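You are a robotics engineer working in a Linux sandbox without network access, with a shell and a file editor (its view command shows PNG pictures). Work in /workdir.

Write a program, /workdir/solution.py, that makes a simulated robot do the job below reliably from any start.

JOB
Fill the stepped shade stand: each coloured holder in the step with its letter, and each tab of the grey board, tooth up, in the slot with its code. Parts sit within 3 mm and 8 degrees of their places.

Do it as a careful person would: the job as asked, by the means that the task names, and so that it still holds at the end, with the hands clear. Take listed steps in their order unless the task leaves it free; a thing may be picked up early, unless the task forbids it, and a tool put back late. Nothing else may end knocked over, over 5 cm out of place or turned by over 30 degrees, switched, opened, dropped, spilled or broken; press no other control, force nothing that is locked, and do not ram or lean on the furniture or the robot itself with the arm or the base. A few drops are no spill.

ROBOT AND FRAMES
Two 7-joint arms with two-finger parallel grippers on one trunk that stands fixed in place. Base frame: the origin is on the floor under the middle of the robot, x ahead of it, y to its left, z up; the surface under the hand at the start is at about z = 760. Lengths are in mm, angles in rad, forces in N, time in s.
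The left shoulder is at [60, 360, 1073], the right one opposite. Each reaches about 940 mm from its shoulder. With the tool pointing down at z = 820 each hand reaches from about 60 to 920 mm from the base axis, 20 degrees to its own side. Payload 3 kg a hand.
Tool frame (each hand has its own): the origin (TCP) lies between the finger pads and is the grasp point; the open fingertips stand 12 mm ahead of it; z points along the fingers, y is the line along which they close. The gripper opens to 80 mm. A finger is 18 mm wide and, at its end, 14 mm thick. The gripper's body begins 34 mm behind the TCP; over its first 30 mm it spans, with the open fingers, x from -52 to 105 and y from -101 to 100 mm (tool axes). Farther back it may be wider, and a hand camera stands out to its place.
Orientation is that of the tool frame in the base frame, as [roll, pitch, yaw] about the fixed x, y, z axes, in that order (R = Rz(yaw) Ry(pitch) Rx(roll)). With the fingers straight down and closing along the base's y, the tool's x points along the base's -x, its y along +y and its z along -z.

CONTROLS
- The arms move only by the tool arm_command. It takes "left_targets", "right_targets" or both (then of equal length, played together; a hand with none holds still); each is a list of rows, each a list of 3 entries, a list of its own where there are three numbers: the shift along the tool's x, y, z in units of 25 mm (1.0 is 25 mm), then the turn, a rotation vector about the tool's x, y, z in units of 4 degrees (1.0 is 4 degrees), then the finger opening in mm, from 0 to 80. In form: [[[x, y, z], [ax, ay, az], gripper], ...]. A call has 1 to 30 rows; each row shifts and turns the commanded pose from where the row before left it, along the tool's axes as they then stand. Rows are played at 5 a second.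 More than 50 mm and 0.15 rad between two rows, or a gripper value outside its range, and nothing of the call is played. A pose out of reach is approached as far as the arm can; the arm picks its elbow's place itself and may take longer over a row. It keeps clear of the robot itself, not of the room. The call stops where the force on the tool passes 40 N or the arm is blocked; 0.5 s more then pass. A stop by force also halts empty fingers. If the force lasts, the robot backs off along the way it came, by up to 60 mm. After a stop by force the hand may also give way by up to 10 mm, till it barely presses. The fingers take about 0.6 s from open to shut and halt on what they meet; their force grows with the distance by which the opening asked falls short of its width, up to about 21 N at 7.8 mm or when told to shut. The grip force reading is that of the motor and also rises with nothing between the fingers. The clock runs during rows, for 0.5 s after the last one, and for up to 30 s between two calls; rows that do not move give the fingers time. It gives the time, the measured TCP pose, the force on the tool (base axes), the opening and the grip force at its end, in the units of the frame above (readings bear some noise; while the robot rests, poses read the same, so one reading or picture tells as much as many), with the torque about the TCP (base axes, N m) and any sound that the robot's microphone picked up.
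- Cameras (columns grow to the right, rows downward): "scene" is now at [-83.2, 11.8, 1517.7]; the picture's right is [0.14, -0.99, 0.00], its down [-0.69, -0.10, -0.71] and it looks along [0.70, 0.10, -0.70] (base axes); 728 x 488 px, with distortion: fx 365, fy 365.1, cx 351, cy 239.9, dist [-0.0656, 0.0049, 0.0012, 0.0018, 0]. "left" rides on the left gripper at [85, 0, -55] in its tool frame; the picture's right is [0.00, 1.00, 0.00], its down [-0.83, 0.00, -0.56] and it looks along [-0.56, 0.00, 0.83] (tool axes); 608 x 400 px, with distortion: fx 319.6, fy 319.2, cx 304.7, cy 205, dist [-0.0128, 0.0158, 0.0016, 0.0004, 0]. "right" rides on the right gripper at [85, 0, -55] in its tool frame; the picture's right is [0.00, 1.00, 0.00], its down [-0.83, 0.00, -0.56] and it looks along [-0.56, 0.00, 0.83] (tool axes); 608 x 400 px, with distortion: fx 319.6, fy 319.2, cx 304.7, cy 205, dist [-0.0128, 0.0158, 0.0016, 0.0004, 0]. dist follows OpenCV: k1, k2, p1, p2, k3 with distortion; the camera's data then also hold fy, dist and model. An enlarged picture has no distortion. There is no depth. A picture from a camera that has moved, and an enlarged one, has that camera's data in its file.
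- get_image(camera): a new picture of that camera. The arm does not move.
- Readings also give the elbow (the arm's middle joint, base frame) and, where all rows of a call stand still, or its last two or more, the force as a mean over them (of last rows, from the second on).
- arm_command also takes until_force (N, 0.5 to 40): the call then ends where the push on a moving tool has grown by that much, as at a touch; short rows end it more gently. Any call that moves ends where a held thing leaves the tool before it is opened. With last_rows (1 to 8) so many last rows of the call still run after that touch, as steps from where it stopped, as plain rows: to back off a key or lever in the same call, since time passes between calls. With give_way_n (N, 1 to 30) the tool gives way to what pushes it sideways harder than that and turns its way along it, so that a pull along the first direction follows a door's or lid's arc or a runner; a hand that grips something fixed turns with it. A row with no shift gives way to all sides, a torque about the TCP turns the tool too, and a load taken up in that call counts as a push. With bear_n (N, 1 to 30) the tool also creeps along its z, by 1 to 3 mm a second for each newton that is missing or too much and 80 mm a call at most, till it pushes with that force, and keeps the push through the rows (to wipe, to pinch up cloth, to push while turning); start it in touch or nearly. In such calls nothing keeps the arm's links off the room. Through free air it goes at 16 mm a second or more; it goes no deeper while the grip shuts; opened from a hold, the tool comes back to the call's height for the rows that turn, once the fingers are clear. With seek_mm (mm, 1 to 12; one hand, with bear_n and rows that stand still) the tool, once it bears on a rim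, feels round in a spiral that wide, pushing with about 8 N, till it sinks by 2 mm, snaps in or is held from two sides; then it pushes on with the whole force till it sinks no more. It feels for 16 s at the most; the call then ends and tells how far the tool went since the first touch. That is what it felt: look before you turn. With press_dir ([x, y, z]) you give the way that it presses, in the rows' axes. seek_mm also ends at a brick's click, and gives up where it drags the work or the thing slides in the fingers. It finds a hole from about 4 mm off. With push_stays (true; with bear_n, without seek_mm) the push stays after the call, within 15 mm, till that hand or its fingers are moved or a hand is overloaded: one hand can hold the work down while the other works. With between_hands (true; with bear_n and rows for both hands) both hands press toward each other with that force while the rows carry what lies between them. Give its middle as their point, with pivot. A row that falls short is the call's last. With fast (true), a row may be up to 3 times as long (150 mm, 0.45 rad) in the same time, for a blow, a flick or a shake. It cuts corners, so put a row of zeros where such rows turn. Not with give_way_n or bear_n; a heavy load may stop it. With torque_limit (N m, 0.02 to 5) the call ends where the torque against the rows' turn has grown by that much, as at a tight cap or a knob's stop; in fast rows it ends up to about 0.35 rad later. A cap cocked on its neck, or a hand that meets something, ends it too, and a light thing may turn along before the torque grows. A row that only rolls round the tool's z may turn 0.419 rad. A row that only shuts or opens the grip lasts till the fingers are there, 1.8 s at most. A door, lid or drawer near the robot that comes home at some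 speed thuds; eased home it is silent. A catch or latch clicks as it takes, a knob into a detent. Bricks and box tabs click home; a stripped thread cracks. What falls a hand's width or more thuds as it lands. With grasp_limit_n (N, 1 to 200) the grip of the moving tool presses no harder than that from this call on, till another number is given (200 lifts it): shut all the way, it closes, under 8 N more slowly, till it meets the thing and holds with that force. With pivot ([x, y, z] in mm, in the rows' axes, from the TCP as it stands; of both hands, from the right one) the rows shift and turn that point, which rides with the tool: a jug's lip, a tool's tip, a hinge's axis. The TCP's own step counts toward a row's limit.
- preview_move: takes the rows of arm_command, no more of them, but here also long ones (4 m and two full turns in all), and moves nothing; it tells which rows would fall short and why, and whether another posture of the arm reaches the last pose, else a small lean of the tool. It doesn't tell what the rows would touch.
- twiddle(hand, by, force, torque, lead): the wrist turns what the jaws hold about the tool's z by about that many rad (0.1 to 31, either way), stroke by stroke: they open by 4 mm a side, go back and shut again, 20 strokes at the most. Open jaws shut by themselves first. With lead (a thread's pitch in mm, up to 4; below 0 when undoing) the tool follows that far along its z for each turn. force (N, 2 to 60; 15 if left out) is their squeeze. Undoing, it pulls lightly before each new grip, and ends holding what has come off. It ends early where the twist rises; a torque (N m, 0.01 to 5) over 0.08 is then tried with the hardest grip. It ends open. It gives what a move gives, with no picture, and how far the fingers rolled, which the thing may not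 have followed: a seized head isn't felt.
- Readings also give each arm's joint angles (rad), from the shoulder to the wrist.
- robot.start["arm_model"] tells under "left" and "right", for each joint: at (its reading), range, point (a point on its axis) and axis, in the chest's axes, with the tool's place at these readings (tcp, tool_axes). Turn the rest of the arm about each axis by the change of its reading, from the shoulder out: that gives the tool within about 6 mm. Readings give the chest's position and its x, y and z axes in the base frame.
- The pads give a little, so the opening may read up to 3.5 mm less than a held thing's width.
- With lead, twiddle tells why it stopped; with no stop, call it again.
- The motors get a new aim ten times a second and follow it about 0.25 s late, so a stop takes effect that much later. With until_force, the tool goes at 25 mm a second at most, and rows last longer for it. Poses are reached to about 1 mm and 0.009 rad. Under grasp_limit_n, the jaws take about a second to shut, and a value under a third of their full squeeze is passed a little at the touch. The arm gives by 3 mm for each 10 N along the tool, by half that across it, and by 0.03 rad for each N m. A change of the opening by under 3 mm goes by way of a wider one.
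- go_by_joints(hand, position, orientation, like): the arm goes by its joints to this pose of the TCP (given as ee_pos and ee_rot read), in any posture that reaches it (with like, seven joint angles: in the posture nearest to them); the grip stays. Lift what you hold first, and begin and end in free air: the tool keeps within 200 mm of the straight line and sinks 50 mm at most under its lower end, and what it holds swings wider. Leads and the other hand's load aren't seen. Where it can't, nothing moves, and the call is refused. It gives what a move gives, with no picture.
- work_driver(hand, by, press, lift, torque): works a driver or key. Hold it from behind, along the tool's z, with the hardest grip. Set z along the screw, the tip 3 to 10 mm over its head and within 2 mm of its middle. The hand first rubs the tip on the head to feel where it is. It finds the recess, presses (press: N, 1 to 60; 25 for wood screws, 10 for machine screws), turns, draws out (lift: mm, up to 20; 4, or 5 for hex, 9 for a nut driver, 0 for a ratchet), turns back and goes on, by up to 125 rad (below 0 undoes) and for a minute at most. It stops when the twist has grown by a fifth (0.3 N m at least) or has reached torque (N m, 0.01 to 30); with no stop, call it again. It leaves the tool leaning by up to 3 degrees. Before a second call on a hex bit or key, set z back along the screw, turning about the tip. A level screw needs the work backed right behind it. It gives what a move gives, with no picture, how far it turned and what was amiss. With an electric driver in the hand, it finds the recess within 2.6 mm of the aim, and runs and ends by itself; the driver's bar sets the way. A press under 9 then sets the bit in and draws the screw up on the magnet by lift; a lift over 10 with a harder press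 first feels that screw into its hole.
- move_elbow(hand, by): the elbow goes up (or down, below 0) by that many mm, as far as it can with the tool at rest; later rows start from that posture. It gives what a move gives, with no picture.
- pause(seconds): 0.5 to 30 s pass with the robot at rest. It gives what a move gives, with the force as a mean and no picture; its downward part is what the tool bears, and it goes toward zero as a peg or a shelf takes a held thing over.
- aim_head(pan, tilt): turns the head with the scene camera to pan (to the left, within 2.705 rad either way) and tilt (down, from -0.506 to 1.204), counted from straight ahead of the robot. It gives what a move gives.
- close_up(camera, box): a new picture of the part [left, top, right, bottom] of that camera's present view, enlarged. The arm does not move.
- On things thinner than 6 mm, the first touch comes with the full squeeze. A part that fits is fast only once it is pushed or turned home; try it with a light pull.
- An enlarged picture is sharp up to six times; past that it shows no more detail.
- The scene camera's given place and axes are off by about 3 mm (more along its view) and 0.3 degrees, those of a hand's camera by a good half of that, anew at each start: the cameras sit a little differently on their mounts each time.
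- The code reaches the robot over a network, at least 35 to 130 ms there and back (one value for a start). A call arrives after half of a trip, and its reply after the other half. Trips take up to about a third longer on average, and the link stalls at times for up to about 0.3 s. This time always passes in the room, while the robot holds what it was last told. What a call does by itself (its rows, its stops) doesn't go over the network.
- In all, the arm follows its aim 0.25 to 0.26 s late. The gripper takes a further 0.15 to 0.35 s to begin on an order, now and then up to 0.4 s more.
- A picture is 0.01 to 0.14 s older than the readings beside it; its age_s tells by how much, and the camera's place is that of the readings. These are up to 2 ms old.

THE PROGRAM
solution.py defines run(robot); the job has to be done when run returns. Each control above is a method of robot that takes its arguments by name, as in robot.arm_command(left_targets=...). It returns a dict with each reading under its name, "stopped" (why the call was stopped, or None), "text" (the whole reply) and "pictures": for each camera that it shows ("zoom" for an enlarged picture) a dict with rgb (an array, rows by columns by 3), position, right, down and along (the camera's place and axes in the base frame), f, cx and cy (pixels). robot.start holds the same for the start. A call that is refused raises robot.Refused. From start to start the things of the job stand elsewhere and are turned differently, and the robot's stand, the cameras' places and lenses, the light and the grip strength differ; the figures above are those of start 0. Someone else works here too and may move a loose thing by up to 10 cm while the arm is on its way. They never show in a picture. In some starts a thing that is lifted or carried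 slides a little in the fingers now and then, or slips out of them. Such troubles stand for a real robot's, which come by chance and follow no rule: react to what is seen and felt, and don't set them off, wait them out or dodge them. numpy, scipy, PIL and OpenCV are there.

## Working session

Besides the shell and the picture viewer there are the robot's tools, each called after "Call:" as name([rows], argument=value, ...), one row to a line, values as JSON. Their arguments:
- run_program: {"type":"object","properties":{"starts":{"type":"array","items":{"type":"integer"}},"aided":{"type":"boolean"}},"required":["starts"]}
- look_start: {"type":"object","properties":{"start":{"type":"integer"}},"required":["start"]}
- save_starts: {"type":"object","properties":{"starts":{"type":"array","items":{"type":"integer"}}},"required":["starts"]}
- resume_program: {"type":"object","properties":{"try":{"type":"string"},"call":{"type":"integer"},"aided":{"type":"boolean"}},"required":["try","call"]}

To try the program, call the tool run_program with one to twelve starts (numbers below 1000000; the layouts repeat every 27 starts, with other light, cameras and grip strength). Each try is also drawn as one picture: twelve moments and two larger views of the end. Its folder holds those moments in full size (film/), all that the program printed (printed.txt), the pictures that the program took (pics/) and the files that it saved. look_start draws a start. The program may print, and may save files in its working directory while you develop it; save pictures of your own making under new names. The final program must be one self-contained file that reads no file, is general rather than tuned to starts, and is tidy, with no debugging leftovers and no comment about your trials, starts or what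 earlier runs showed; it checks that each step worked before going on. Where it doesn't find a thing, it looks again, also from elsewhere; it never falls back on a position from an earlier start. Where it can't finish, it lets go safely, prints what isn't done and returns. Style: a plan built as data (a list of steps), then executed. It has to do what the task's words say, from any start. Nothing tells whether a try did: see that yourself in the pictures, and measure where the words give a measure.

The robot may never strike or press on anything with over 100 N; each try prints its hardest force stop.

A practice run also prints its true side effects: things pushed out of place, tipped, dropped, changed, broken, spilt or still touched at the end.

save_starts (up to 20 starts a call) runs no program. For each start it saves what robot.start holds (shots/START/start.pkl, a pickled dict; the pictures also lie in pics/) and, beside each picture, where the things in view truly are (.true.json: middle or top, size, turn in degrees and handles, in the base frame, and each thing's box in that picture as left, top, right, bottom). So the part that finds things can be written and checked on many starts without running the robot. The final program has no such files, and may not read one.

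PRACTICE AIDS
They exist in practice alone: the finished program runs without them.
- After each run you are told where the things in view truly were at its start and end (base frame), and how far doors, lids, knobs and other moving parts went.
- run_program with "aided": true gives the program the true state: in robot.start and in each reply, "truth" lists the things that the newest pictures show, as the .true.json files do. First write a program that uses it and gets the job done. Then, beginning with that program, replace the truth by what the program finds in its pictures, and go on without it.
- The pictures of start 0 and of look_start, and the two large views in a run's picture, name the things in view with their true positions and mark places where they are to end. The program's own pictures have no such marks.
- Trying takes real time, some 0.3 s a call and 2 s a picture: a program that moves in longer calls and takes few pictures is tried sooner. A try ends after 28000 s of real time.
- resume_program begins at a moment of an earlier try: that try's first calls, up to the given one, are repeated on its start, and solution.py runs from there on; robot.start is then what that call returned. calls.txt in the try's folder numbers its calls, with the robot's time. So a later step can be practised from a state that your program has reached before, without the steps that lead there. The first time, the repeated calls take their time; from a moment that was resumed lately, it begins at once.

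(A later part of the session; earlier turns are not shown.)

```bash
cd /workdir; ls; ls src runs shots | head -80; cat src/1_parts.py
```

```text
ba.py
cam005.npy
cam007.npy
g1.py
g2.py
g3.py
g4.py
geo.py
lib0.py
mg.py
mont.py
pics
runs
shots
solution.py
src
start0
t1.py
tab.py
v
runs:
002_start1
004_start0
005_start0
006_start0
007_start0
008_start0

shots:
0
1
10
11
12
13
14
15
16
17
18
19
2
20
21
22
23
24
25
26
27
28
29
3
4
5
54
6
7
8
81
9

src:
1_parts.py
2_vision.py
"""Fill the stepped shade stand: three holders into their steps, twelve tabs into their slots.

Parts are found by fitting their known shapes to camera pictures. Every grasp is chosen
against a model of the arms and a map of what stands on the desk. Lengths are in mm; a
"frame" is a 4x4 pose, in the base frame unless its name says otherwise.
"""
import itertools
from collections import namedtuple

import cv2
import numpy as np
from numpy.linalg import inv, norm
from scipy import ndimage
from scipy.optimize import linear_sum_assignment
from scipy.spatial.transform import Rotation


class Trouble(Exception):
    """A step did not work out; looking again and retrying may help."""


# ---------------------------------------------------------------------------- frames

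def shift(x=0.0, y=0.0, z=0.0):
    frame = np.eye(4)
    frame[:3, 3] = x, y, z
    return frame


def spin(vector):
    """The frame turned by a rotation vector in radians."""
    frame = np.eye(4)
    frame[:3, :3] = cv2.Rodrigues(np.asarray(vector, float))[0]
    return frame


def turn(axis, degrees):
    return spin(np.eye(3)["xyz".index(axis)] * np.radians(degrees))


def frame_of(position, axes):
    frame = shift(*position)
    frame[:3, :3] = Rotation.from_matrix(np.transpose(axes)).as_matrix()
    return frame


def rotation_of(frame):
    return Rotation.from_matrix(frame[:3, :3]).as_rotvec()


def place(frame, points):
    return np.asarray(points, float) @ frame[:3, :3].T + frame[:3, 3]


def about(point, motion):
    """The motion carried out about a point instead of the origin."""
    return shift(*point) @ motion @ shift(*-np.asarray(point, float))


def raised(frame, height):
    return shift(z=height) @ frame


def gap(a, b):
    """Distance and angle in degrees between two frames."""
    return norm(a[:3, 3] - b[:3, 3]), np.degrees(norm(rotation_of(inv(a) @ b)))


def heading(vector):
    return np.degrees(np.arctan2(vector[1], vector[0]))


def spread(limit, step):
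    count = int(round(limit / step))
    return np.arange(-count, count + 1) * step


DOWN = turn("y", 180)


# ---------------------------------------------------------------------------- the parts

def loop(corners):
    return list(zip(corners, corners[1:] + corners[:1]))


def outline(x0, x1, y0, y1, z):
    return loop([(x0, y0, z), (x1, y0, z), (x1, y1, z), (x0, y1, z)])


def keyed_outline(x, half_x, half_y, cut, z):
    """A rectangle with its two rear corners cut off."""
    side = [(x - half_x, half_y), (x + half_x - cut, half_y), (x + half_x, half_y - cut)]
    return loop([(a, b, z) for a, b in side] + [(a, -b, z) for a, b in side[::-1]])


def uprights(half_x, half_y, z0, z1, x=0.0, y=0.0):
    return [((x + a, y + b, z0), (x + a, y + b, z1))
            for a in (-half_x, half_x) for b in (-half_y, half_y)]


def block(half_x, half_y, z0, z1, x=0.0, y=0.0):
    return (x - half_x, y - half_y, z0), (x + half_x, y + half_y, z1)


def skin(box, spacing):
    """Points all over the surface of a box."""
    ticks = [np.linspace(a, b, int(np.ceil((b - a) / spacing)) + 1) for a, b in zip(*box)]
    points = np.stack(np.meshgrid(*ticks), -1).reshape(-1, 3)
    return points[((points == box[0]) | (points == box[1])).any(1)]


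class Shape:
    """A rigid part: solid boxes, and points along the edges that show in a picture."""

    def __init__(self, boxes, edges, spacing, skin_spacing=4.0):
        self.boxes = np.array(boxes, float)
        self.centre = (self.boxes[:, 0].min(0) + self.boxes[:, 1].max(0)) / 2
        self.corners = np.array([c for box in self.boxes for c in itertools.product(*box.T)])
        self.skin = np.vstack([skin(box, skin_spacing) for box in self.boxes])
        points, tangents = [], []
        for start, end in np.array(edges, float):
            length = norm(end - start)
            count = max(2, int(length / spacing))
            margin = min(0.2, 1.0 / length)
            share = margin + (1 - 2 * margin) * (np.arange(count) + 0.5) / count
            points.append(start + share[:, None] * (end - start))
            tangents.append(np.tile((end - start) / length, (count, 1)))
        self.points, self.tangents = np.vstack(points), np.vstack(tangents)


DESK_Z = 760.0
LETTERS = "ABC"
CODES = [letter + digit for letter in LETTERS for digit in "1234"]

# Board frame: the middle of its top; x runs up the steps, y along them to the left.
BOARD_HALF = (100.0, 205.0)
BOARD_THICKNESS = 6.0
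STEPS = [(-6.0, 10.0), (32.0, 21.0), (70.0, 32.0)]
LETTER_PATCH_Y = 59.5
SOCKETS = [(x, side * y) for side in (1, -1) for x in (8.0, 60.0) for y in (108.0, 142.0, 176.0)]
SOCKET_DEPTH = 12.0

# Holder frame: the middle of its sole; x runs from the codes to the slots, slot 1 lies at +y.
HOLDER_HEIGHT = 24.0
SLOT_X = 6.1
SLOT_Y = {"1": 37.5, "2": 12.5, "3": -12.5, "4": -37.5}
SLOT_DEPTH = 14.0

# Tab frame: the middle of its lower end; x runs through the flat handle, z up to the tooth.
TAB_HALF = (1.5, 4.8)
TAB_SHOULDER = 42.0
TAB_LENGTH = 57.0
TAB_BAND = (17.5, 24.0)


def board_shape():
    boxes = [block(*BOARD_HALF, -BOARD_THICKNESS, 0)]
    edges = []
    for x, z in STEPS:
        boxes += [block(19, 68, 0, z, x), block(8.3, 50.3, z, z + 6, x - 4),
                  block(12.3, 42.3, z, z + 6, x)]
        edges += outline(x - 19, x + 19, -68, 68, z) + keyed_outline(x, 12.3, 50.3, 8, z + 6.2)
        for y in (-LETTER_PATCH_Y, LETTER_PATCH_Y):
            edges += outline(x - 8, x + 8, y - 6.5, y + 6.5, z)
    for x, y in SOCKETS:
        boxes.append(block(5, 8.1, 0, SOCKET_DEPTH, x, y))
        edges += outline(x - 5, x + 5, y - 8.1, y + 8.1, SOCKET_DEPTH)
        edges += uprights(5, 8.1, 0, SOCKET_DEPTH, x, y)
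    return Shape(boxes, edges, 3.0)


def holder_shape():
    boxes = [block(12, 50, 6, 24), block(5.4, 46.4, 0, 6, -3), block(8.4, 40.4, 0, 6)]
    edges = outline(-12, 12, -50, 50, 24) + outline(-12, 12, -50, 50, 6) + uprights(12, 50, 6, 24)
    edges += keyed_outline(0, 8.4, 46.4, 6, 0)
    edges += [((-12, y, 24), (12, y, 24)) for y in (-25, 0, 25)]
    for y in SLOT_Y.values():
        edges += outline(SLOT_X - 2.1, SLOT_X + 2.1, y - 5.4, y + 5.4, 23.8)
    return Shape(boxes, edges, 2.0)


def tab_shape():
    x, y = TAB_HALF
    boxes = [block(x, y, 0, TAB_SHOULDER), block(3.3, 3.6, 46, 52), block(1.5, 4.3, 52, TAB_LENGTH)]
    edges = uprights(x, y, 0, TAB_SHOULDER) + outline(-x, x, -y, y, 0)
    edges += outline(-x, x, -y, y, TAB_SHOULDER)
    edges += [((side, -y, z), (side, y, z)) for side in (-x, x) for z in TAB_BAND]
    return Shape(boxes, edges, 1.0, skin_spacing=2.5)


BOARD, HOLDER, TAB = board_shape(), holder_shape(), tab_shape()

# The printed characters as pen strokes, 10 units high: (width, strokes).
GLYPHS = {
    "A": (5.2, [[(1, .9), (2.2, 9.1), (3, 9.1), (4.2, .9)], [(1.3, 2.7), (3.9, 2.7)]]),
    "B": (5.0, [[(1, 5.4), (2.5, 5.4), (4, 4.4), (4, 1.8), (3.2, .9), (1, .9), (1, 9.1), (3, 9.1),
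                 (3.8, 8.2), (3.8, 6.4), (2.5, 5.4)]]),
    "C": (4.9, [[(3.9, 7.2), (3.9, 8.3), (3.3, 9.1), (1.7, 9.1), (1, 8.3), (1, 1.7), (1.7, .9),
                 (3.3, .9), (3.9, 1.7), (3.9, 3.2)]]),
    "1": (3.4, [[(2.4, .9), (2.4, 9.1), (.8, 8)]]),
    "2": (5.0, [[(1, 7.2), (1, 8.2), (1.7, 9.1), (3.3, 9.1), (4, 8.2), (4, 6.8), (1.1, 2.5),
                 (1.1, .9), (4.1, .9)]]),
    "3": (5.0, [[(1, 7.4), (1, 8.3), (1.7, 9.1), (3.2, 9.1), (3.9, 8.2), (3.9, 6.4), (2.6, 5.4),
                 (4, 4.4), (4, 1.8), (3.3, .9), (1.7, .9), (1, 1.8), (1, 3.2)]]),
    "4": (5.4, [[(3.7, .9), (3.7, 9.1), (2.8, 9.1), (.9, 2.6), (4.6, 2.6)]]),
}
PRINT_SCALE = 4

# A flat patch on a part: its middle, its reading directions and its size.
Face = namedtuple("Face", "middle right up width height")


def face_points(face):
    across = (np.arange(int(face.width * PRINT_SCALE)) + 0.5) / PRINT_SCALE - face.width / 2
    down = (np.arange(int(face.height * PRINT_SCALE)) + 0.5) / PRINT_SCALE - face.height / 2
    return (np.array(face.middle) + across[None, :, None] * np.array(face.right)
            - down[:, None, None] * np.array(face.up))


def printed(face, words, size):
    """The ink on a face (1 where dark); words are (text, right of middle, above middle)."""
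    fine = 4 * PRINT_SCALE
    ink = np.zeros((int(face.height * fine), int(face.width * fine)), np.uint8)
    unit = size / 10
    for text, right, up in words:
        left = right - unit * (sum(GLYPHS[c][0] + 0.7 for c in text) - 0.7) / 2
        for width, strokes in (GLYPHS[c] for c in text):
            for stroke in strokes:
                xy = np.array(stroke) * unit + (left, up - size / 2)
                pixels = (xy * (1, -1) + (face.width / 2, face.height / 2)) * fine
                cv2.polylines(ink, [pixels.astype(np.int32)], False, 255, int(1.9 * unit * fine))
            left += unit * (width + 0.7)
    shape = (int(face.width * PRINT_SCALE), int(face.height * PRINT_SCALE))
    return cv2.resize(ink, shape, interpolation=cv2.INTER_AREA).astype(np.float32) / 255


def holder_faces(letter):
    """The four long faces of a holder, each with its ink."""
    top = Face((0, 0, 24), (0, -1, 0), (1, 0, 0), 96, 22)
    front = Face((-12, 0, 15), (0, -1, 0), (0, 0, 1), 96, 15)
    back = Face((12, 0, 15), (0, 1, 0), (0, 0, 1), 96, 15)
    sole = Face((0, 0, 0), (0, 1, 0), (1, 0, 0), 78, 14)
    top_ink = printed(top, [(letter + d, -y, -5.0) for d, y in SLOT_Y.items()], 10)
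    spots = face_points(top)
    for y in SLOT_Y.values():
        top_ink[(abs(spots[..., 0] - SLOT_X) < 2.1) & (abs(spots[..., 1] - y) < 5.4)] = 1
    front_ink = printed(front, [(letter + d, -y, 0.8) for d, y in SLOT_Y.items()], 10)
    return [(top, top_ink), (front, front_ink), (back, printed(back, [], 10)),
            (sole, printed(sole, [], 10))]


def tab_face(side, z, length):
    """A patch on the front (side -1) or back (side 1) of a tab; its code reads upward."""
    return Face((side * TAB_HALF[0], 0, z), (0, 0, 1), (0, -side, 0), length, 8.5)


HOLDER_FACES = {letter: holder_faces(letter) for letter in LETTERS}
TAB_INK = {code: printed(tab_face(-1, 0, 12), [(code, 0, 0)], 8.6) for code in CODES}
TAB_CODE_Z = 33.2
```

```bash
cd /workdir; cat src/2_vision.py; cat t1.py; cat lib0.py
```

```text
# ---------------------------------------------------------------------------- pictures

class Lens:
    """What is known of a camera beyond its given data: its true seat and focal length."""

    def __init__(self, picture):
        self.size = np.array(picture["rgb"].shape[1::-1])
        self.focal, self.middle = picture["f"], np.array([picture["cx"], picture["cy"]])
        self.offset = np.zeros(7)

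    @property
    def seat(self):
        return shift(*self.offset[:3]) @ spin(self.offset[3:6])

    def box_around(self, camera, points):
        """The part of the camera's view that holds the points, in its own proportions."""
        local = place(inv(camera), points)
        pixels = local[:, :2] / np.maximum(local[:, 2:], 10) * self.focal + self.middle
        low, high = np.clip(pixels.min(0), 0, self.size), np.clip(pixels.max(0), 0, self.size)
        half = self.size / 2 * np.clip(((high - low + 8) / self.size).max(), 1 / 6, 1)
        middle = np.clip((low + high) / 2, half, self.size - half)
        return [int(value) for value in np.r_[middle - half, middle + half]]


def camera_frame(picture):
    return frame_of(picture["position"], [picture[k] for k in ("right", "down", "along")])


def blocked(points, eye, solids):
    """Which points are hidden from the eye by any of the (frame, boxes) solids."""
    hidden = np.zeros(len(points), bool)
    for frame, boxes in solids:
        local = place(inv(frame), points)
        rays = place(inv(frame), eye) - local + 1e-9
        rays /= norm(rays, axis=1, keepdims=True)
        a = (boxes[:, None, 0] + 0.3 - local) / rays
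        b = (boxes[:, None, 1] - 0.3 - local) / rays
        hidden |= (np.maximum(a, b).min(2) > np.maximum(np.minimum(a, b).max(2), 0.5)).any(0)
    return hidden


class View:
    """An enlarged (so undistorted) picture, with the solids that may hide things in it."""

    def __init__(self, picture, lens, solids=()):
        self.rgb = picture["rgb"].astype(np.float32)
        self.tone = cv2.GaussianBlur(16 * np.sqrt(self.rgb + 12), (0, 0), 0.7)
        self.given, self.lens, self.solids = camera_frame(picture), lens, list(solids)
        self.given_focal, self.middle = picture["f"], np.array([picture["cx"], picture["cy"]])

    @property
    def frame(self):
        return self.given @ self.lens.seat

    @property
    def eye(self):
        return self.frame[:3, 3]

    @property
    def focal(self):
        return self.given_focal * (1 + self.lens.offset[6])

    def project(self, points):
        local = place(inv(self.frame), points)
        return local[..., :2] / np.maximum(local[..., 2:], 1) * self.focal + self.middle

    def pixels_per_mm(self, point):
        return self.focal / norm(point - self.eye)

    def inside(self, pixels, margin=4):
        size = np.array(self.rgb.shape[1::-1])
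        return ((pixels > margin) & (pixels < size - 1 - margin)).all(-1)

    def shows(self, points, solids=()):
        seen = self.inside(self.project(points))
        seen[seen] = ~blocked(points[seen], self.eye, self.solids + list(solids))
        return seen

    def read(self, points, image=None):
        """The image values at a two-dimensional array of points."""
        return sample(self.rgb if image is None else image, self.project(points))

    def edge_points(self, shape, frame):
        """The shape's visible edge points, their pixels and the edges' directions there."""
        points = place(frame, shape.points)
        pixels = self.project(points)
        along = self.project(points + shape.tangents @ frame[:3, :3].T) - pixels
        length = norm(along, axis=1)
        seen = self.shows(points, [(frame, shape.boxes)])
        seen &= length > 0.25 * self.pixels_per_mm(frame[:3, 3])
        return points[seen], pixels[seen], along[seen] / length[seen, None]


def sample(image, pixels):
    pixels = pixels.astype(np.float32)
    return cv2.remap(image, pixels[..., 0], pixels[..., 1], cv2.INTER_LINEAR,
                     borderMode=cv2.BORDER_REPLICATE)


def across(along):
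    return np.c_[-along[:, 1], along[:, 0]]


# ---------------------------------------------------------------------------- fitting shapes

Fit = namedtuple("Fit", "frame support")
EDGE_CONTRAST = 4.0
LENS_DOUBT = np.array([2.0, 2.0, 2.5, 0.004, 0.004, 0.004, 0.002])


def nearest_edges(view, pixels, along, reach):
    """How far across each edge point the picture shows an edge (NaN where it shows none)."""
    steps = np.arange(-reach - 1, reach + 1.01, 0.5)
    lines = pixels[:, None] + steps[None, :, None] * across(along)[:, None]
    profile = np.mean([sample(view.tone, lines + k * along[:, None]) for k in range(-2, 3)], 0)
    slope, steps = norm(profile[:, 2:] - profile[:, :-2], axis=2), steps[2:-2]
    before, here, after = slope[:, :-2], slope[:, 1:-1], slope[:, 2:]
    peaks = (here >= after) & (here > before) & (here > EDGE_CONTRAST)
    merit = peaks * np.sqrt(here) * np.exp(-(steps / reach) ** 2)
    best = np.arange(len(pixels)), merit.argmax(1)
    bend = np.minimum((before - 2 * here + after)[best], -1e-6)
    return np.where(peaks[best], steps[best[1]] + 0.25 * (before - after)[best] / bend, np.nan)


def fit_shape(shape, frame, views, doubt, reaches=(2.0, 1.2, 0.8, 0.8), tune_lenses=False):
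    """Moves the shape onto the edges in the views.

    doubt says how far it may move: mm along and degrees about its own axes. reaches are the
    search distances of the rounds, in mm. With tune_lenses the cameras' seats move as well.
    """
    lenses = list({id(v.lens): v.lens for v in views}.values()) if tune_lenses else []
    doubt = np.concatenate([doubt[:3], np.radians(doubt[3:])] + [LENS_DOUBT] * len(lenses))
    state = np.concatenate([np.zeros(6)] + [lens.offset for lens in lenses])
    support = 0.0
    for reach in np.repeat(reaches, 2):
        normal, pull = np.diag(doubt ** -2.0), -state / doubt ** 2
        hits = []
        for view in views:
            points, pixels, along = view.edge_points(shape, frame)
            if len(points) < 4:
                continue
            scale = view.pixels_per_mm(place(frame, shape.centre))
            window = max(2.0, reach * scale)
            miss = nearest_edges(view, pixels, along, window)
            hits.append(abs(miss) < max(1.0, 0.45 * scale))
            found = ~np.isnan(miss)
            points, miss, normals = points[found], miss[found], across(along[found])
            local = place(inv(view.frame), points)
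            slant = (normals * local[:, :2]).sum(1) / local[:, 2]
            in_camera = np.c_[normals, -slant] * view.focal / local[:, 2:]
            in_part = in_camera @ view.frame[:3, :3].T @ frame[:3, :3]
            rows = np.zeros((len(points), len(state)))
            rows[:, :6] = np.c_[in_part, np.cross(place(inv(frame), points) - shape.centre, in_part)]
            if tune_lenses:
                at = 6 + 7 * lenses.index(view.lens)
                rows[:, at:at + 7] = np.c_[-in_camera, -np.cross(local, in_camera), slant * view.focal]
            weight = 1 / (1 + (3 * miss / window) ** 2) ** 2 / max(1.0, len(points) / 60)
            normal += rows.T @ (rows * weight[:, None])
            pull += rows.T @ (miss * weight)
        if not hits:
            return Fit(frame, 0.0)
        step = np.linalg.solve(normal, pull)
        state = state + step
        frame = frame @ about(shape.centre, shift(*step[:3]) @ spin(step[3:6]))
        for k, lens in enumerate(lenses):
            lens.offset = state[6 + 7 * k:13 + 7 * k]
        support = np.concatenate(hits).mean()
    return Fit(frame, support)


def best_shifted(shape, frame, views, motions, blur):
    """Of the frame moved by each of the motions, the one whose edges lie best on the pictures'."""
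    motions = np.array(motions)
    merit = np.zeros(len(motions))
    for view in views:
        points, _, along = view.edge_points(shape, frame)
        if len(points) < 4:
            continue
        every = max(1, len(points) // 250)
        points, along = points[::every], along[::every]
        sigma = max(0.7, blur * view.pixels_per_mm(place(frame, shape.centre)))
        moved = np.einsum("kij,nj->kni", motions[:, :3, :3], points) + motions[:, None, :3, 3]
        pixels = view.project(moved)
        xx, xy, yy = np.moveaxis(sample(edge_field(view, sigma), pixels), -1, 0)
        x, y = along.T
        agreement = (xx - yy) * (y * y - x * x) - 4 * xy * x * y
        merit += (agreement * view.inside(pixels)).sum(1) * every
    return motions[merit.argmax()] @ frame


def edge_field(view, sigma):
    """The blurred directions of a picture's edges, with weak and strong ones counting alike."""
    dx, dy = (cv2.Sobel(view.tone, cv2.CV_32F, *order) / 8 for order in ((1, 0), (0, 1)))
    field = np.dstack([(dx * dx).sum(2), (dx * dy).sum(2), (dy * dy).sum(2)])
    field /= (field[..., 0] + field[..., 2] + (1.5 * EDGE_CONTRAST) ** 2)[..., None]
    return cv2.GaussianBlur(field, (0, 0), sigma)


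def desk_motions(centre, reach, step, degrees, degree_step):
    """Shifts and turns in the plane of the desk."""
    turns = [about(centre, turn("z", a)) for a in spread(degrees, degree_step)]
    shifts = [shift(x, y) for x in spread(reach, step) for y in spread(reach, step)]
    return (np.array(shifts)[:, None] @ np.array(turns)[None]).reshape(-1, 4, 4)


# ---------------------------------------------------------------------------- colour and print

HUES = {"A": 5.0, "B": 52.0, "C": 208.0}


def colourfulness(rgb, white, letter):
    """How much each pixel looks like the colour that goes with a letter, from 0 to 1."""
    hue, saturation, value = np.moveaxis(
        cv2.cvtColor((rgb / white * white.mean()).astype(np.float32), cv2.COLOR_RGB2HSV), -1, 0)
    off = abs((hue - HUES[letter] + 180) % 360 - 180)
    width, palest, deepest = {"A": (13, 0.3, 0.8), "B": (14, 0.1, 1.1), "C": (18, 0.14, 0.7)}[letter]
    return (np.clip((width - off) / 5, 0, 1) * np.clip((saturation - palest) / 0.1, 0, 1)
            * np.clip((deepest - saturation) / 0.1 + 0.5, 0, 1) * np.clip(value / 15 - 1.5, 0, 1))


def colour_letter_costs(colour, white):
    """How far a colour's hue lies from that of each letter, in degrees."""
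    hue = cv2.cvtColor(np.float32([[colour / white]]), cv2.COLOR_RGB2HSV)[0, 0, 0]
    return np.array([abs((hue - HUES[letter] + 180) % 360 - 180) for letter in LETTERS])


def likeness(a, b):
    a, b = a - a.mean(), b - b.mean()
    return float((a * b).sum() / (norm(a) * norm(b) + 1e-6))


def facing(view, frame, face):
    """The cosine of the angle at which the camera sees a face."""
    ray = view.eye - place(frame, face.middle)
    return frame[:3, :3] @ np.cross(face.right, face.up) @ ray / norm(ray)


def print_match(letter, frame, views):
    """How well the holder's print, and its blank faces, agree with the views; 1 is best."""
    total = weights = 0.0
    for view, (face, ink) in itertools.product(views, HOLDER_FACES[letter]):
        weight = facing(view, frame, face)
        points = place(frame, face_points(face))
        seen = view.shows(points[::2, ::2].reshape(-1, 3)) if weight > 0.25 else np.zeros(1)
        if seen.mean() < 0.2:
            continue
        blur = PRINT_SCALE * max(0.4, 0.8 / view.pixels_per_mm(frame[:3, 3]))
        shade, ink = (
            (cv2.GaussianBlur(image, (0, 0), blur) - cv2.GaussianBlur(image, (0, 0), 20))[::2, ::2]
            .ravel()[seen] for image in (np.log(view.read(points).mean(2) + 8), ink))
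        match = likeness(-shade, ink) if ink.any() else 0.7 - min(1.2, shade.std() / 0.12)
        total += match * weight * seen.sum()
        weights += weight * seen.sum()
    return total / weights if weights else 0.0


def code_matches(frame, view, white):
    """How well a tab's print and colour band agree with each of the codes."""
    side = 1 if facing(view, frame, tab_face(1, TAB_CODE_Z, 15)) > 0 else -1
    wide = tab_face(side, TAB_CODE_Z, 15)._replace(height=10)
    dark = -view.read(place(frame, face_points(wide))).mean(2)
    band = tab_face(side, np.mean(TAB_BAND), 4)._replace(height=6)
    colour = np.median(view.read(place(frame, face_points(band))).reshape(-1, 3), 0)
    hue_cost = dict(zip(LETTERS, np.minimum(colour_letter_costs(colour, white) / 100, 0.3)))
    return np.array([
        cv2.matchTemplate(dark, cv2.GaussianBlur(TAB_INK[code], (0, 0), 1.2),
                          cv2.TM_CCOEFF_NORMED).max() - hue_cost[code[0]] for code in CODES])


# ---------------------------------------------------------------------------- searching the desk

class Chart:
    """A grid over the desk, onto which pictures are laid flat."""

    def __init__(self, middle, half_x, half_y, step):
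        self.step = step
        self.xy = np.stack(np.meshgrid(middle[0] + spread(half_x, step),
                                       middle[1] + spread(half_y, step), indexing="ij"), -1)

    def at(self, z):
        return np.dstack([self.xy, np.full(self.xy.shape[:2], z)])

    def contrast(self, image, yaw, inner, outer, offset=0.0):
        """At each place: the image's mean inside a turned rectangle, and in a rim around it."""
        ticks = spread(norm(outer) + abs(offset), self.step)
        x, y = np.meshgrid(ticks, ticks, indexing="ij")
        c, s = np.cos(np.radians(yaw)), np.sin(np.radians(yaw))
        u, v = abs(c * x + s * y - offset), abs(c * y - s * x)
        inside = (u <= inner[0]) & (v <= inner[1])
        start = (np.array(inner) + outer) / 2
        rim = ((u > start[0]) | (v > start[1])) & (u <= outer[0]) & (v <= outer[1])
        return [cv2.filter2D(image, -1, np.float32(mask / mask.sum())) for mask in (inside, rim)]

    def peaks(self, merits, yaws, count, apart):
        """The best (merit, x, y, yaw) of one merit image per yaw, no two close together."""
        best, which = np.max(merits, 0), np.argmax(merits, 0)
        found = []
        for _ in range(count):
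            cell = np.unravel_index(best.argmax(), best.shape)
            found.append((best[cell], *self.xy[cell], yaws[which[cell]]))
            best[norm(self.xy - self.xy[cell], axis=2) < apart] = -np.inf
        return found


def guess_board(view):
    """Likely frames of the board: a grey oblong on the dark desk, with a white one on it."""
    chart = Chart((700, 0), 450, 750, 5.0)
    light = cv2.GaussianBlur(np.log(view.rgb.min(2) + 20), (0, 0), 0.8)
    low, high = (view.read(chart.at(DESK_Z + z), light) for z in (6, 28))
    yaws = spread(45, 3)
    merits = []
    for yaw in yaws:
        board, desk = chart.contrast(low, yaw, (92, 197), (116, 221))
        stand, around = chart.contrast(high, yaw, (52, 64), (75, 87), offset=STEPS[1][0])
        merits.append(np.minimum(board - desk, stand - around) + board - desk + stand - around)
    return [shift(x, y, DESK_Z + BOARD_THICKNESS) @ turn("z", yaw)
            for _, x, y, yaw in chart.peaks(merits, yaws, 3, 80)]


def board_white(view, board):
    """The colour that the grey board has in a view."""
    spots = np.array([[(x, y, 0) for y in spread(190, 10)] for x in (-85, -65, -45, -25, 90)])
    points = place(board, spots)
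    seen = view.shows(points.reshape(-1, 3), [(board, BOARD.boxes)])
    return np.median(view.read(points).reshape(-1, 3)[seen], 0) if seen.sum() > 10 else None


def step_letters(view, board, white):
    """The letter of each step, from the front one back, or None if they are not all clear."""
    costs = []
    for x, z in STEPS:
        rims = [[(x + dx, y + dy, z) for dx in spread(6, 1) for dy in (-5, 5)]
                for y in (-LETTER_PATCH_Y, LETTER_PATCH_Y)]
        colours = view.read(place(board, rims)).reshape(-1, 3) / white
        vivid = colours[np.argsort(np.ptp(colours, axis=1))[-16:]]
        costs.append(colour_letter_costs(vivid.mean(0) * white, white))
    rows, columns = linear_sum_assignment(costs)
    return [LETTERS[k] for k in columns] if np.array(costs)[rows, columns].max() < 25 else None


def guess_holder(letter, view, white, middle):
    """Likely places (merit, x, y, yaw) of a holder: bars of its colour and size."""
    chart = Chart(middle, 330, 560, 3.0)
    points = chart.at(DESK_Z + 18)
    colour = cv2.morphologyEx(colourfulness(view.rgb, white, letter), cv2.MORPH_CLOSE, np.ones((3, 3)))
    flat = view.read(points, colour) * view.inside(view.project(points)).astype(np.float32)
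    yaws = np.arange(0, 180, 6)
    merits = [inside - 1.5 * rim for inside, rim in
              (chart.contrast(flat, yaw, (12, 48), (38, 78)) for yaw in yaws)]
    return [peak for peak in chart.peaks(merits, yaws, 3, 60) if peak[0] > 0.2]


# How a holder can lie: its roll about its long axis, and the height of its middle.
HOLDER_RESTS = [(0, 12.0), (59, 13.4), (-59, 13.4), (90, 12.0), (-90, 12.0), (180, 12.0)]
HOLDER_DOUBT = (5, 5, 5, 8, 6, 6)


def holder_merit(letter, fit, views):
    return fit.support + print_match(letter, fit.frame, views)


def fit_holder(letter, x, y, yaw, views):
    """The best (merit, frame) of a holder near a guess, whichever way it lies."""
    results = []
    motions = desk_motions((x, y, 0), 12, 2.0, 9, 3)
    for (roll, height), flip in itertools.product(HOLDER_RESTS, (0, 180)):
        frame = (shift(x, y, DESK_Z + 3 + height) @ turn("z", yaw + flip) @ turn("y", roll)
                 @ shift(*-HOLDER.centre))
        frame = best_shifted(HOLDER, frame, views[-1:], motions, 1.0)
        fit = fit_shape(HOLDER, frame, views[-1:], HOLDER_DOUBT, (3.0, 2.0, 1.2))
        fit = fit_shape(HOLDER, fit.frame, views, HOLDER_DOUBT, (2.0, 1.2, 0.8))
        results.append((holder_merit(letter, fit, views), fit.frame))
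    return max(results, key=lambda result: result[0])


import pickle,json,time
exec(open('src/1_parts.py').read()+open('src/2_vision.py').read())
def undist(p):
    K=np.array([[p['f'],0,p['cx']],[0,p['fy'],p['cy']],[0,0,1]])
    return dict(p,rgb=cv2.undistort(p['rgb'],K,p['dist']))
for s in list(range(30))+[54,81]:
    st=pickle.load(open(f'shots/{s}/start.pkl','rb'));p=undist(st['pictures']['scene'])
    T=json.load(open(f'shots/{s}/pics/000_scene.true.json'))['things']
    tabs=np.array([t['centre'] for t in T if t['name']=='sample tab']);c=(tabs.min(0)+tabs.max(0))/2-[34,0,28]
    v=View(p,Lens(p));t=time.time()
    g=guess_board(v)[0]
    f=best_shifted(BOARD,g,[v],desk_motions(g[:3,3],16,2,4,1),2)
    f=fit_shape(BOARD,f,[v],(10,10,.1,.01,.01,3))
    w=board_white(v,f.frame)
    out=f"{s} {(g[:2,3]-c[:2]).round(0)} {(f.frame[:2,3]-c[:2]).round(1)} {heading(f.frame[:,0]):.1f} sup {f.support:.2f} {''.join(step_letters(v,f.frame,w) or '-')} |"
    H=[t['centre'] for t in T if t['name']=='tab holder']
    for L in LETTERS:
        out+=' '+L+':'+','.join(f"{m:.2f}/{min(np.hypot(x-h[0],y-h[1]) for h in H):.0f}" for m,x,y,a in guess_holder(L,v,w,f.frame[:2,3]))
    print(out,round(time.time()-t,1))
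import numpy as np, pickle, cv2
from scipy.spatial.transform import Rotation as Rot
DOWN=np.array([[-1.,0,0],[0,1,0],[0,0,-1]])
def Rz(a): return Rot.from_euler('z',a,degrees=True).as_matrix()
def Ry(a): return Rot.from_euler('y',a,degrees=True).as_matrix()
def Rx(a): return Rot.from_euler('x',a,degrees=True).as_matrix()
class B:
    def __init__(s,robot):
        s.r=robot; s.last=robot.start; s.n=0; s.g={'left':80,'right':80}
    def pose(s,h):
        return np.array(s.last[h+'_ee_pos']),Rot.from_euler('xyz',s.last[h+'_ee_rot']).as_matrix()
    def move(s,h,p,R=None,g=None,step=40,rot=0.13,hold=0,**kw):
        p0,R0=s.pose(h)
        if R is None: R=R0
        if g is not None: s.g[h]=g
        p=np.array(p,float)
        rv=Rot.from_matrix(R0.T@R).as_rotvec()
        n=int(max(1,np.ceil(np.linalg.norm(p-p0)/step),np.ceil(np.linalg.norm(rv)/rot)))
        rows=[];Rc=R0
        for i in range(n):
            rows.append([list(Rc.T@(p-p0)/n/25),list(np.degrees(rv)/n/4),s.g[h]])
            Rc=Rc@Rot.from_rotvec(rv/n).as_matrix()
        rows+=[[[0,0,0],[0,0,0],s.g[h]]]*hold
        for i in range(0,len(rows),30):
            s.last=s.r.arm_command(**{h+'_targets':rows[i:i+30]},**kw)
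            if s.last['stopped']: break
        q,Q=s.pose(h)
        print(h,'t',s.last['t'],'to',p.round(1),'err',(q-p).round(1),np.degrees(Rot.from_matrix(Q@R.T).as_rotvec()).round(2),s.last['stopped'],'F',s.last[h+'_force'],'w',s.last[h+'_gripper_width'],list(s.last.get('pictures',{})))
        return s.last
    def save(s,name,r,key):
        p=r['pictures'][key]
        pickle.dump((p,{k:v for k,v in s.last.items() if k!='pictures'}),open(name+'.pkl','wb'))
        cv2.imwrite(name+'.png',p['rgb'][:,:,::-1])
    def shot(s,cam,name):
        r=s.r.get_image(camera=cam); s.save(name,r,cam); return r
    def zoom(s,cam,box,name):
        r=s.r.close_up(camera=cam,box=box); s.save(name,r,'zoom'); return r
def proj(p,P):
    P=np.atleast_2d(P)-p['position']
    x=P@p['right']/(P@p['along']);y=P@p['down']/(P@p['along'])
    k1,k2,p1,p2,k3=p.get('dist',[0]*5)
    r=x*x+y*y;g=1+k1*r+k2*r*r
    xd=x*g+2*p1*x*y+p2*(r+2*x*x);yd=y*g+p1*(r+2*y*y)+2*p2*x*y
    return np.c_[xd*p['f']+p['cx'],yd*p.get('fy',p['f'])+p['cy']]
```

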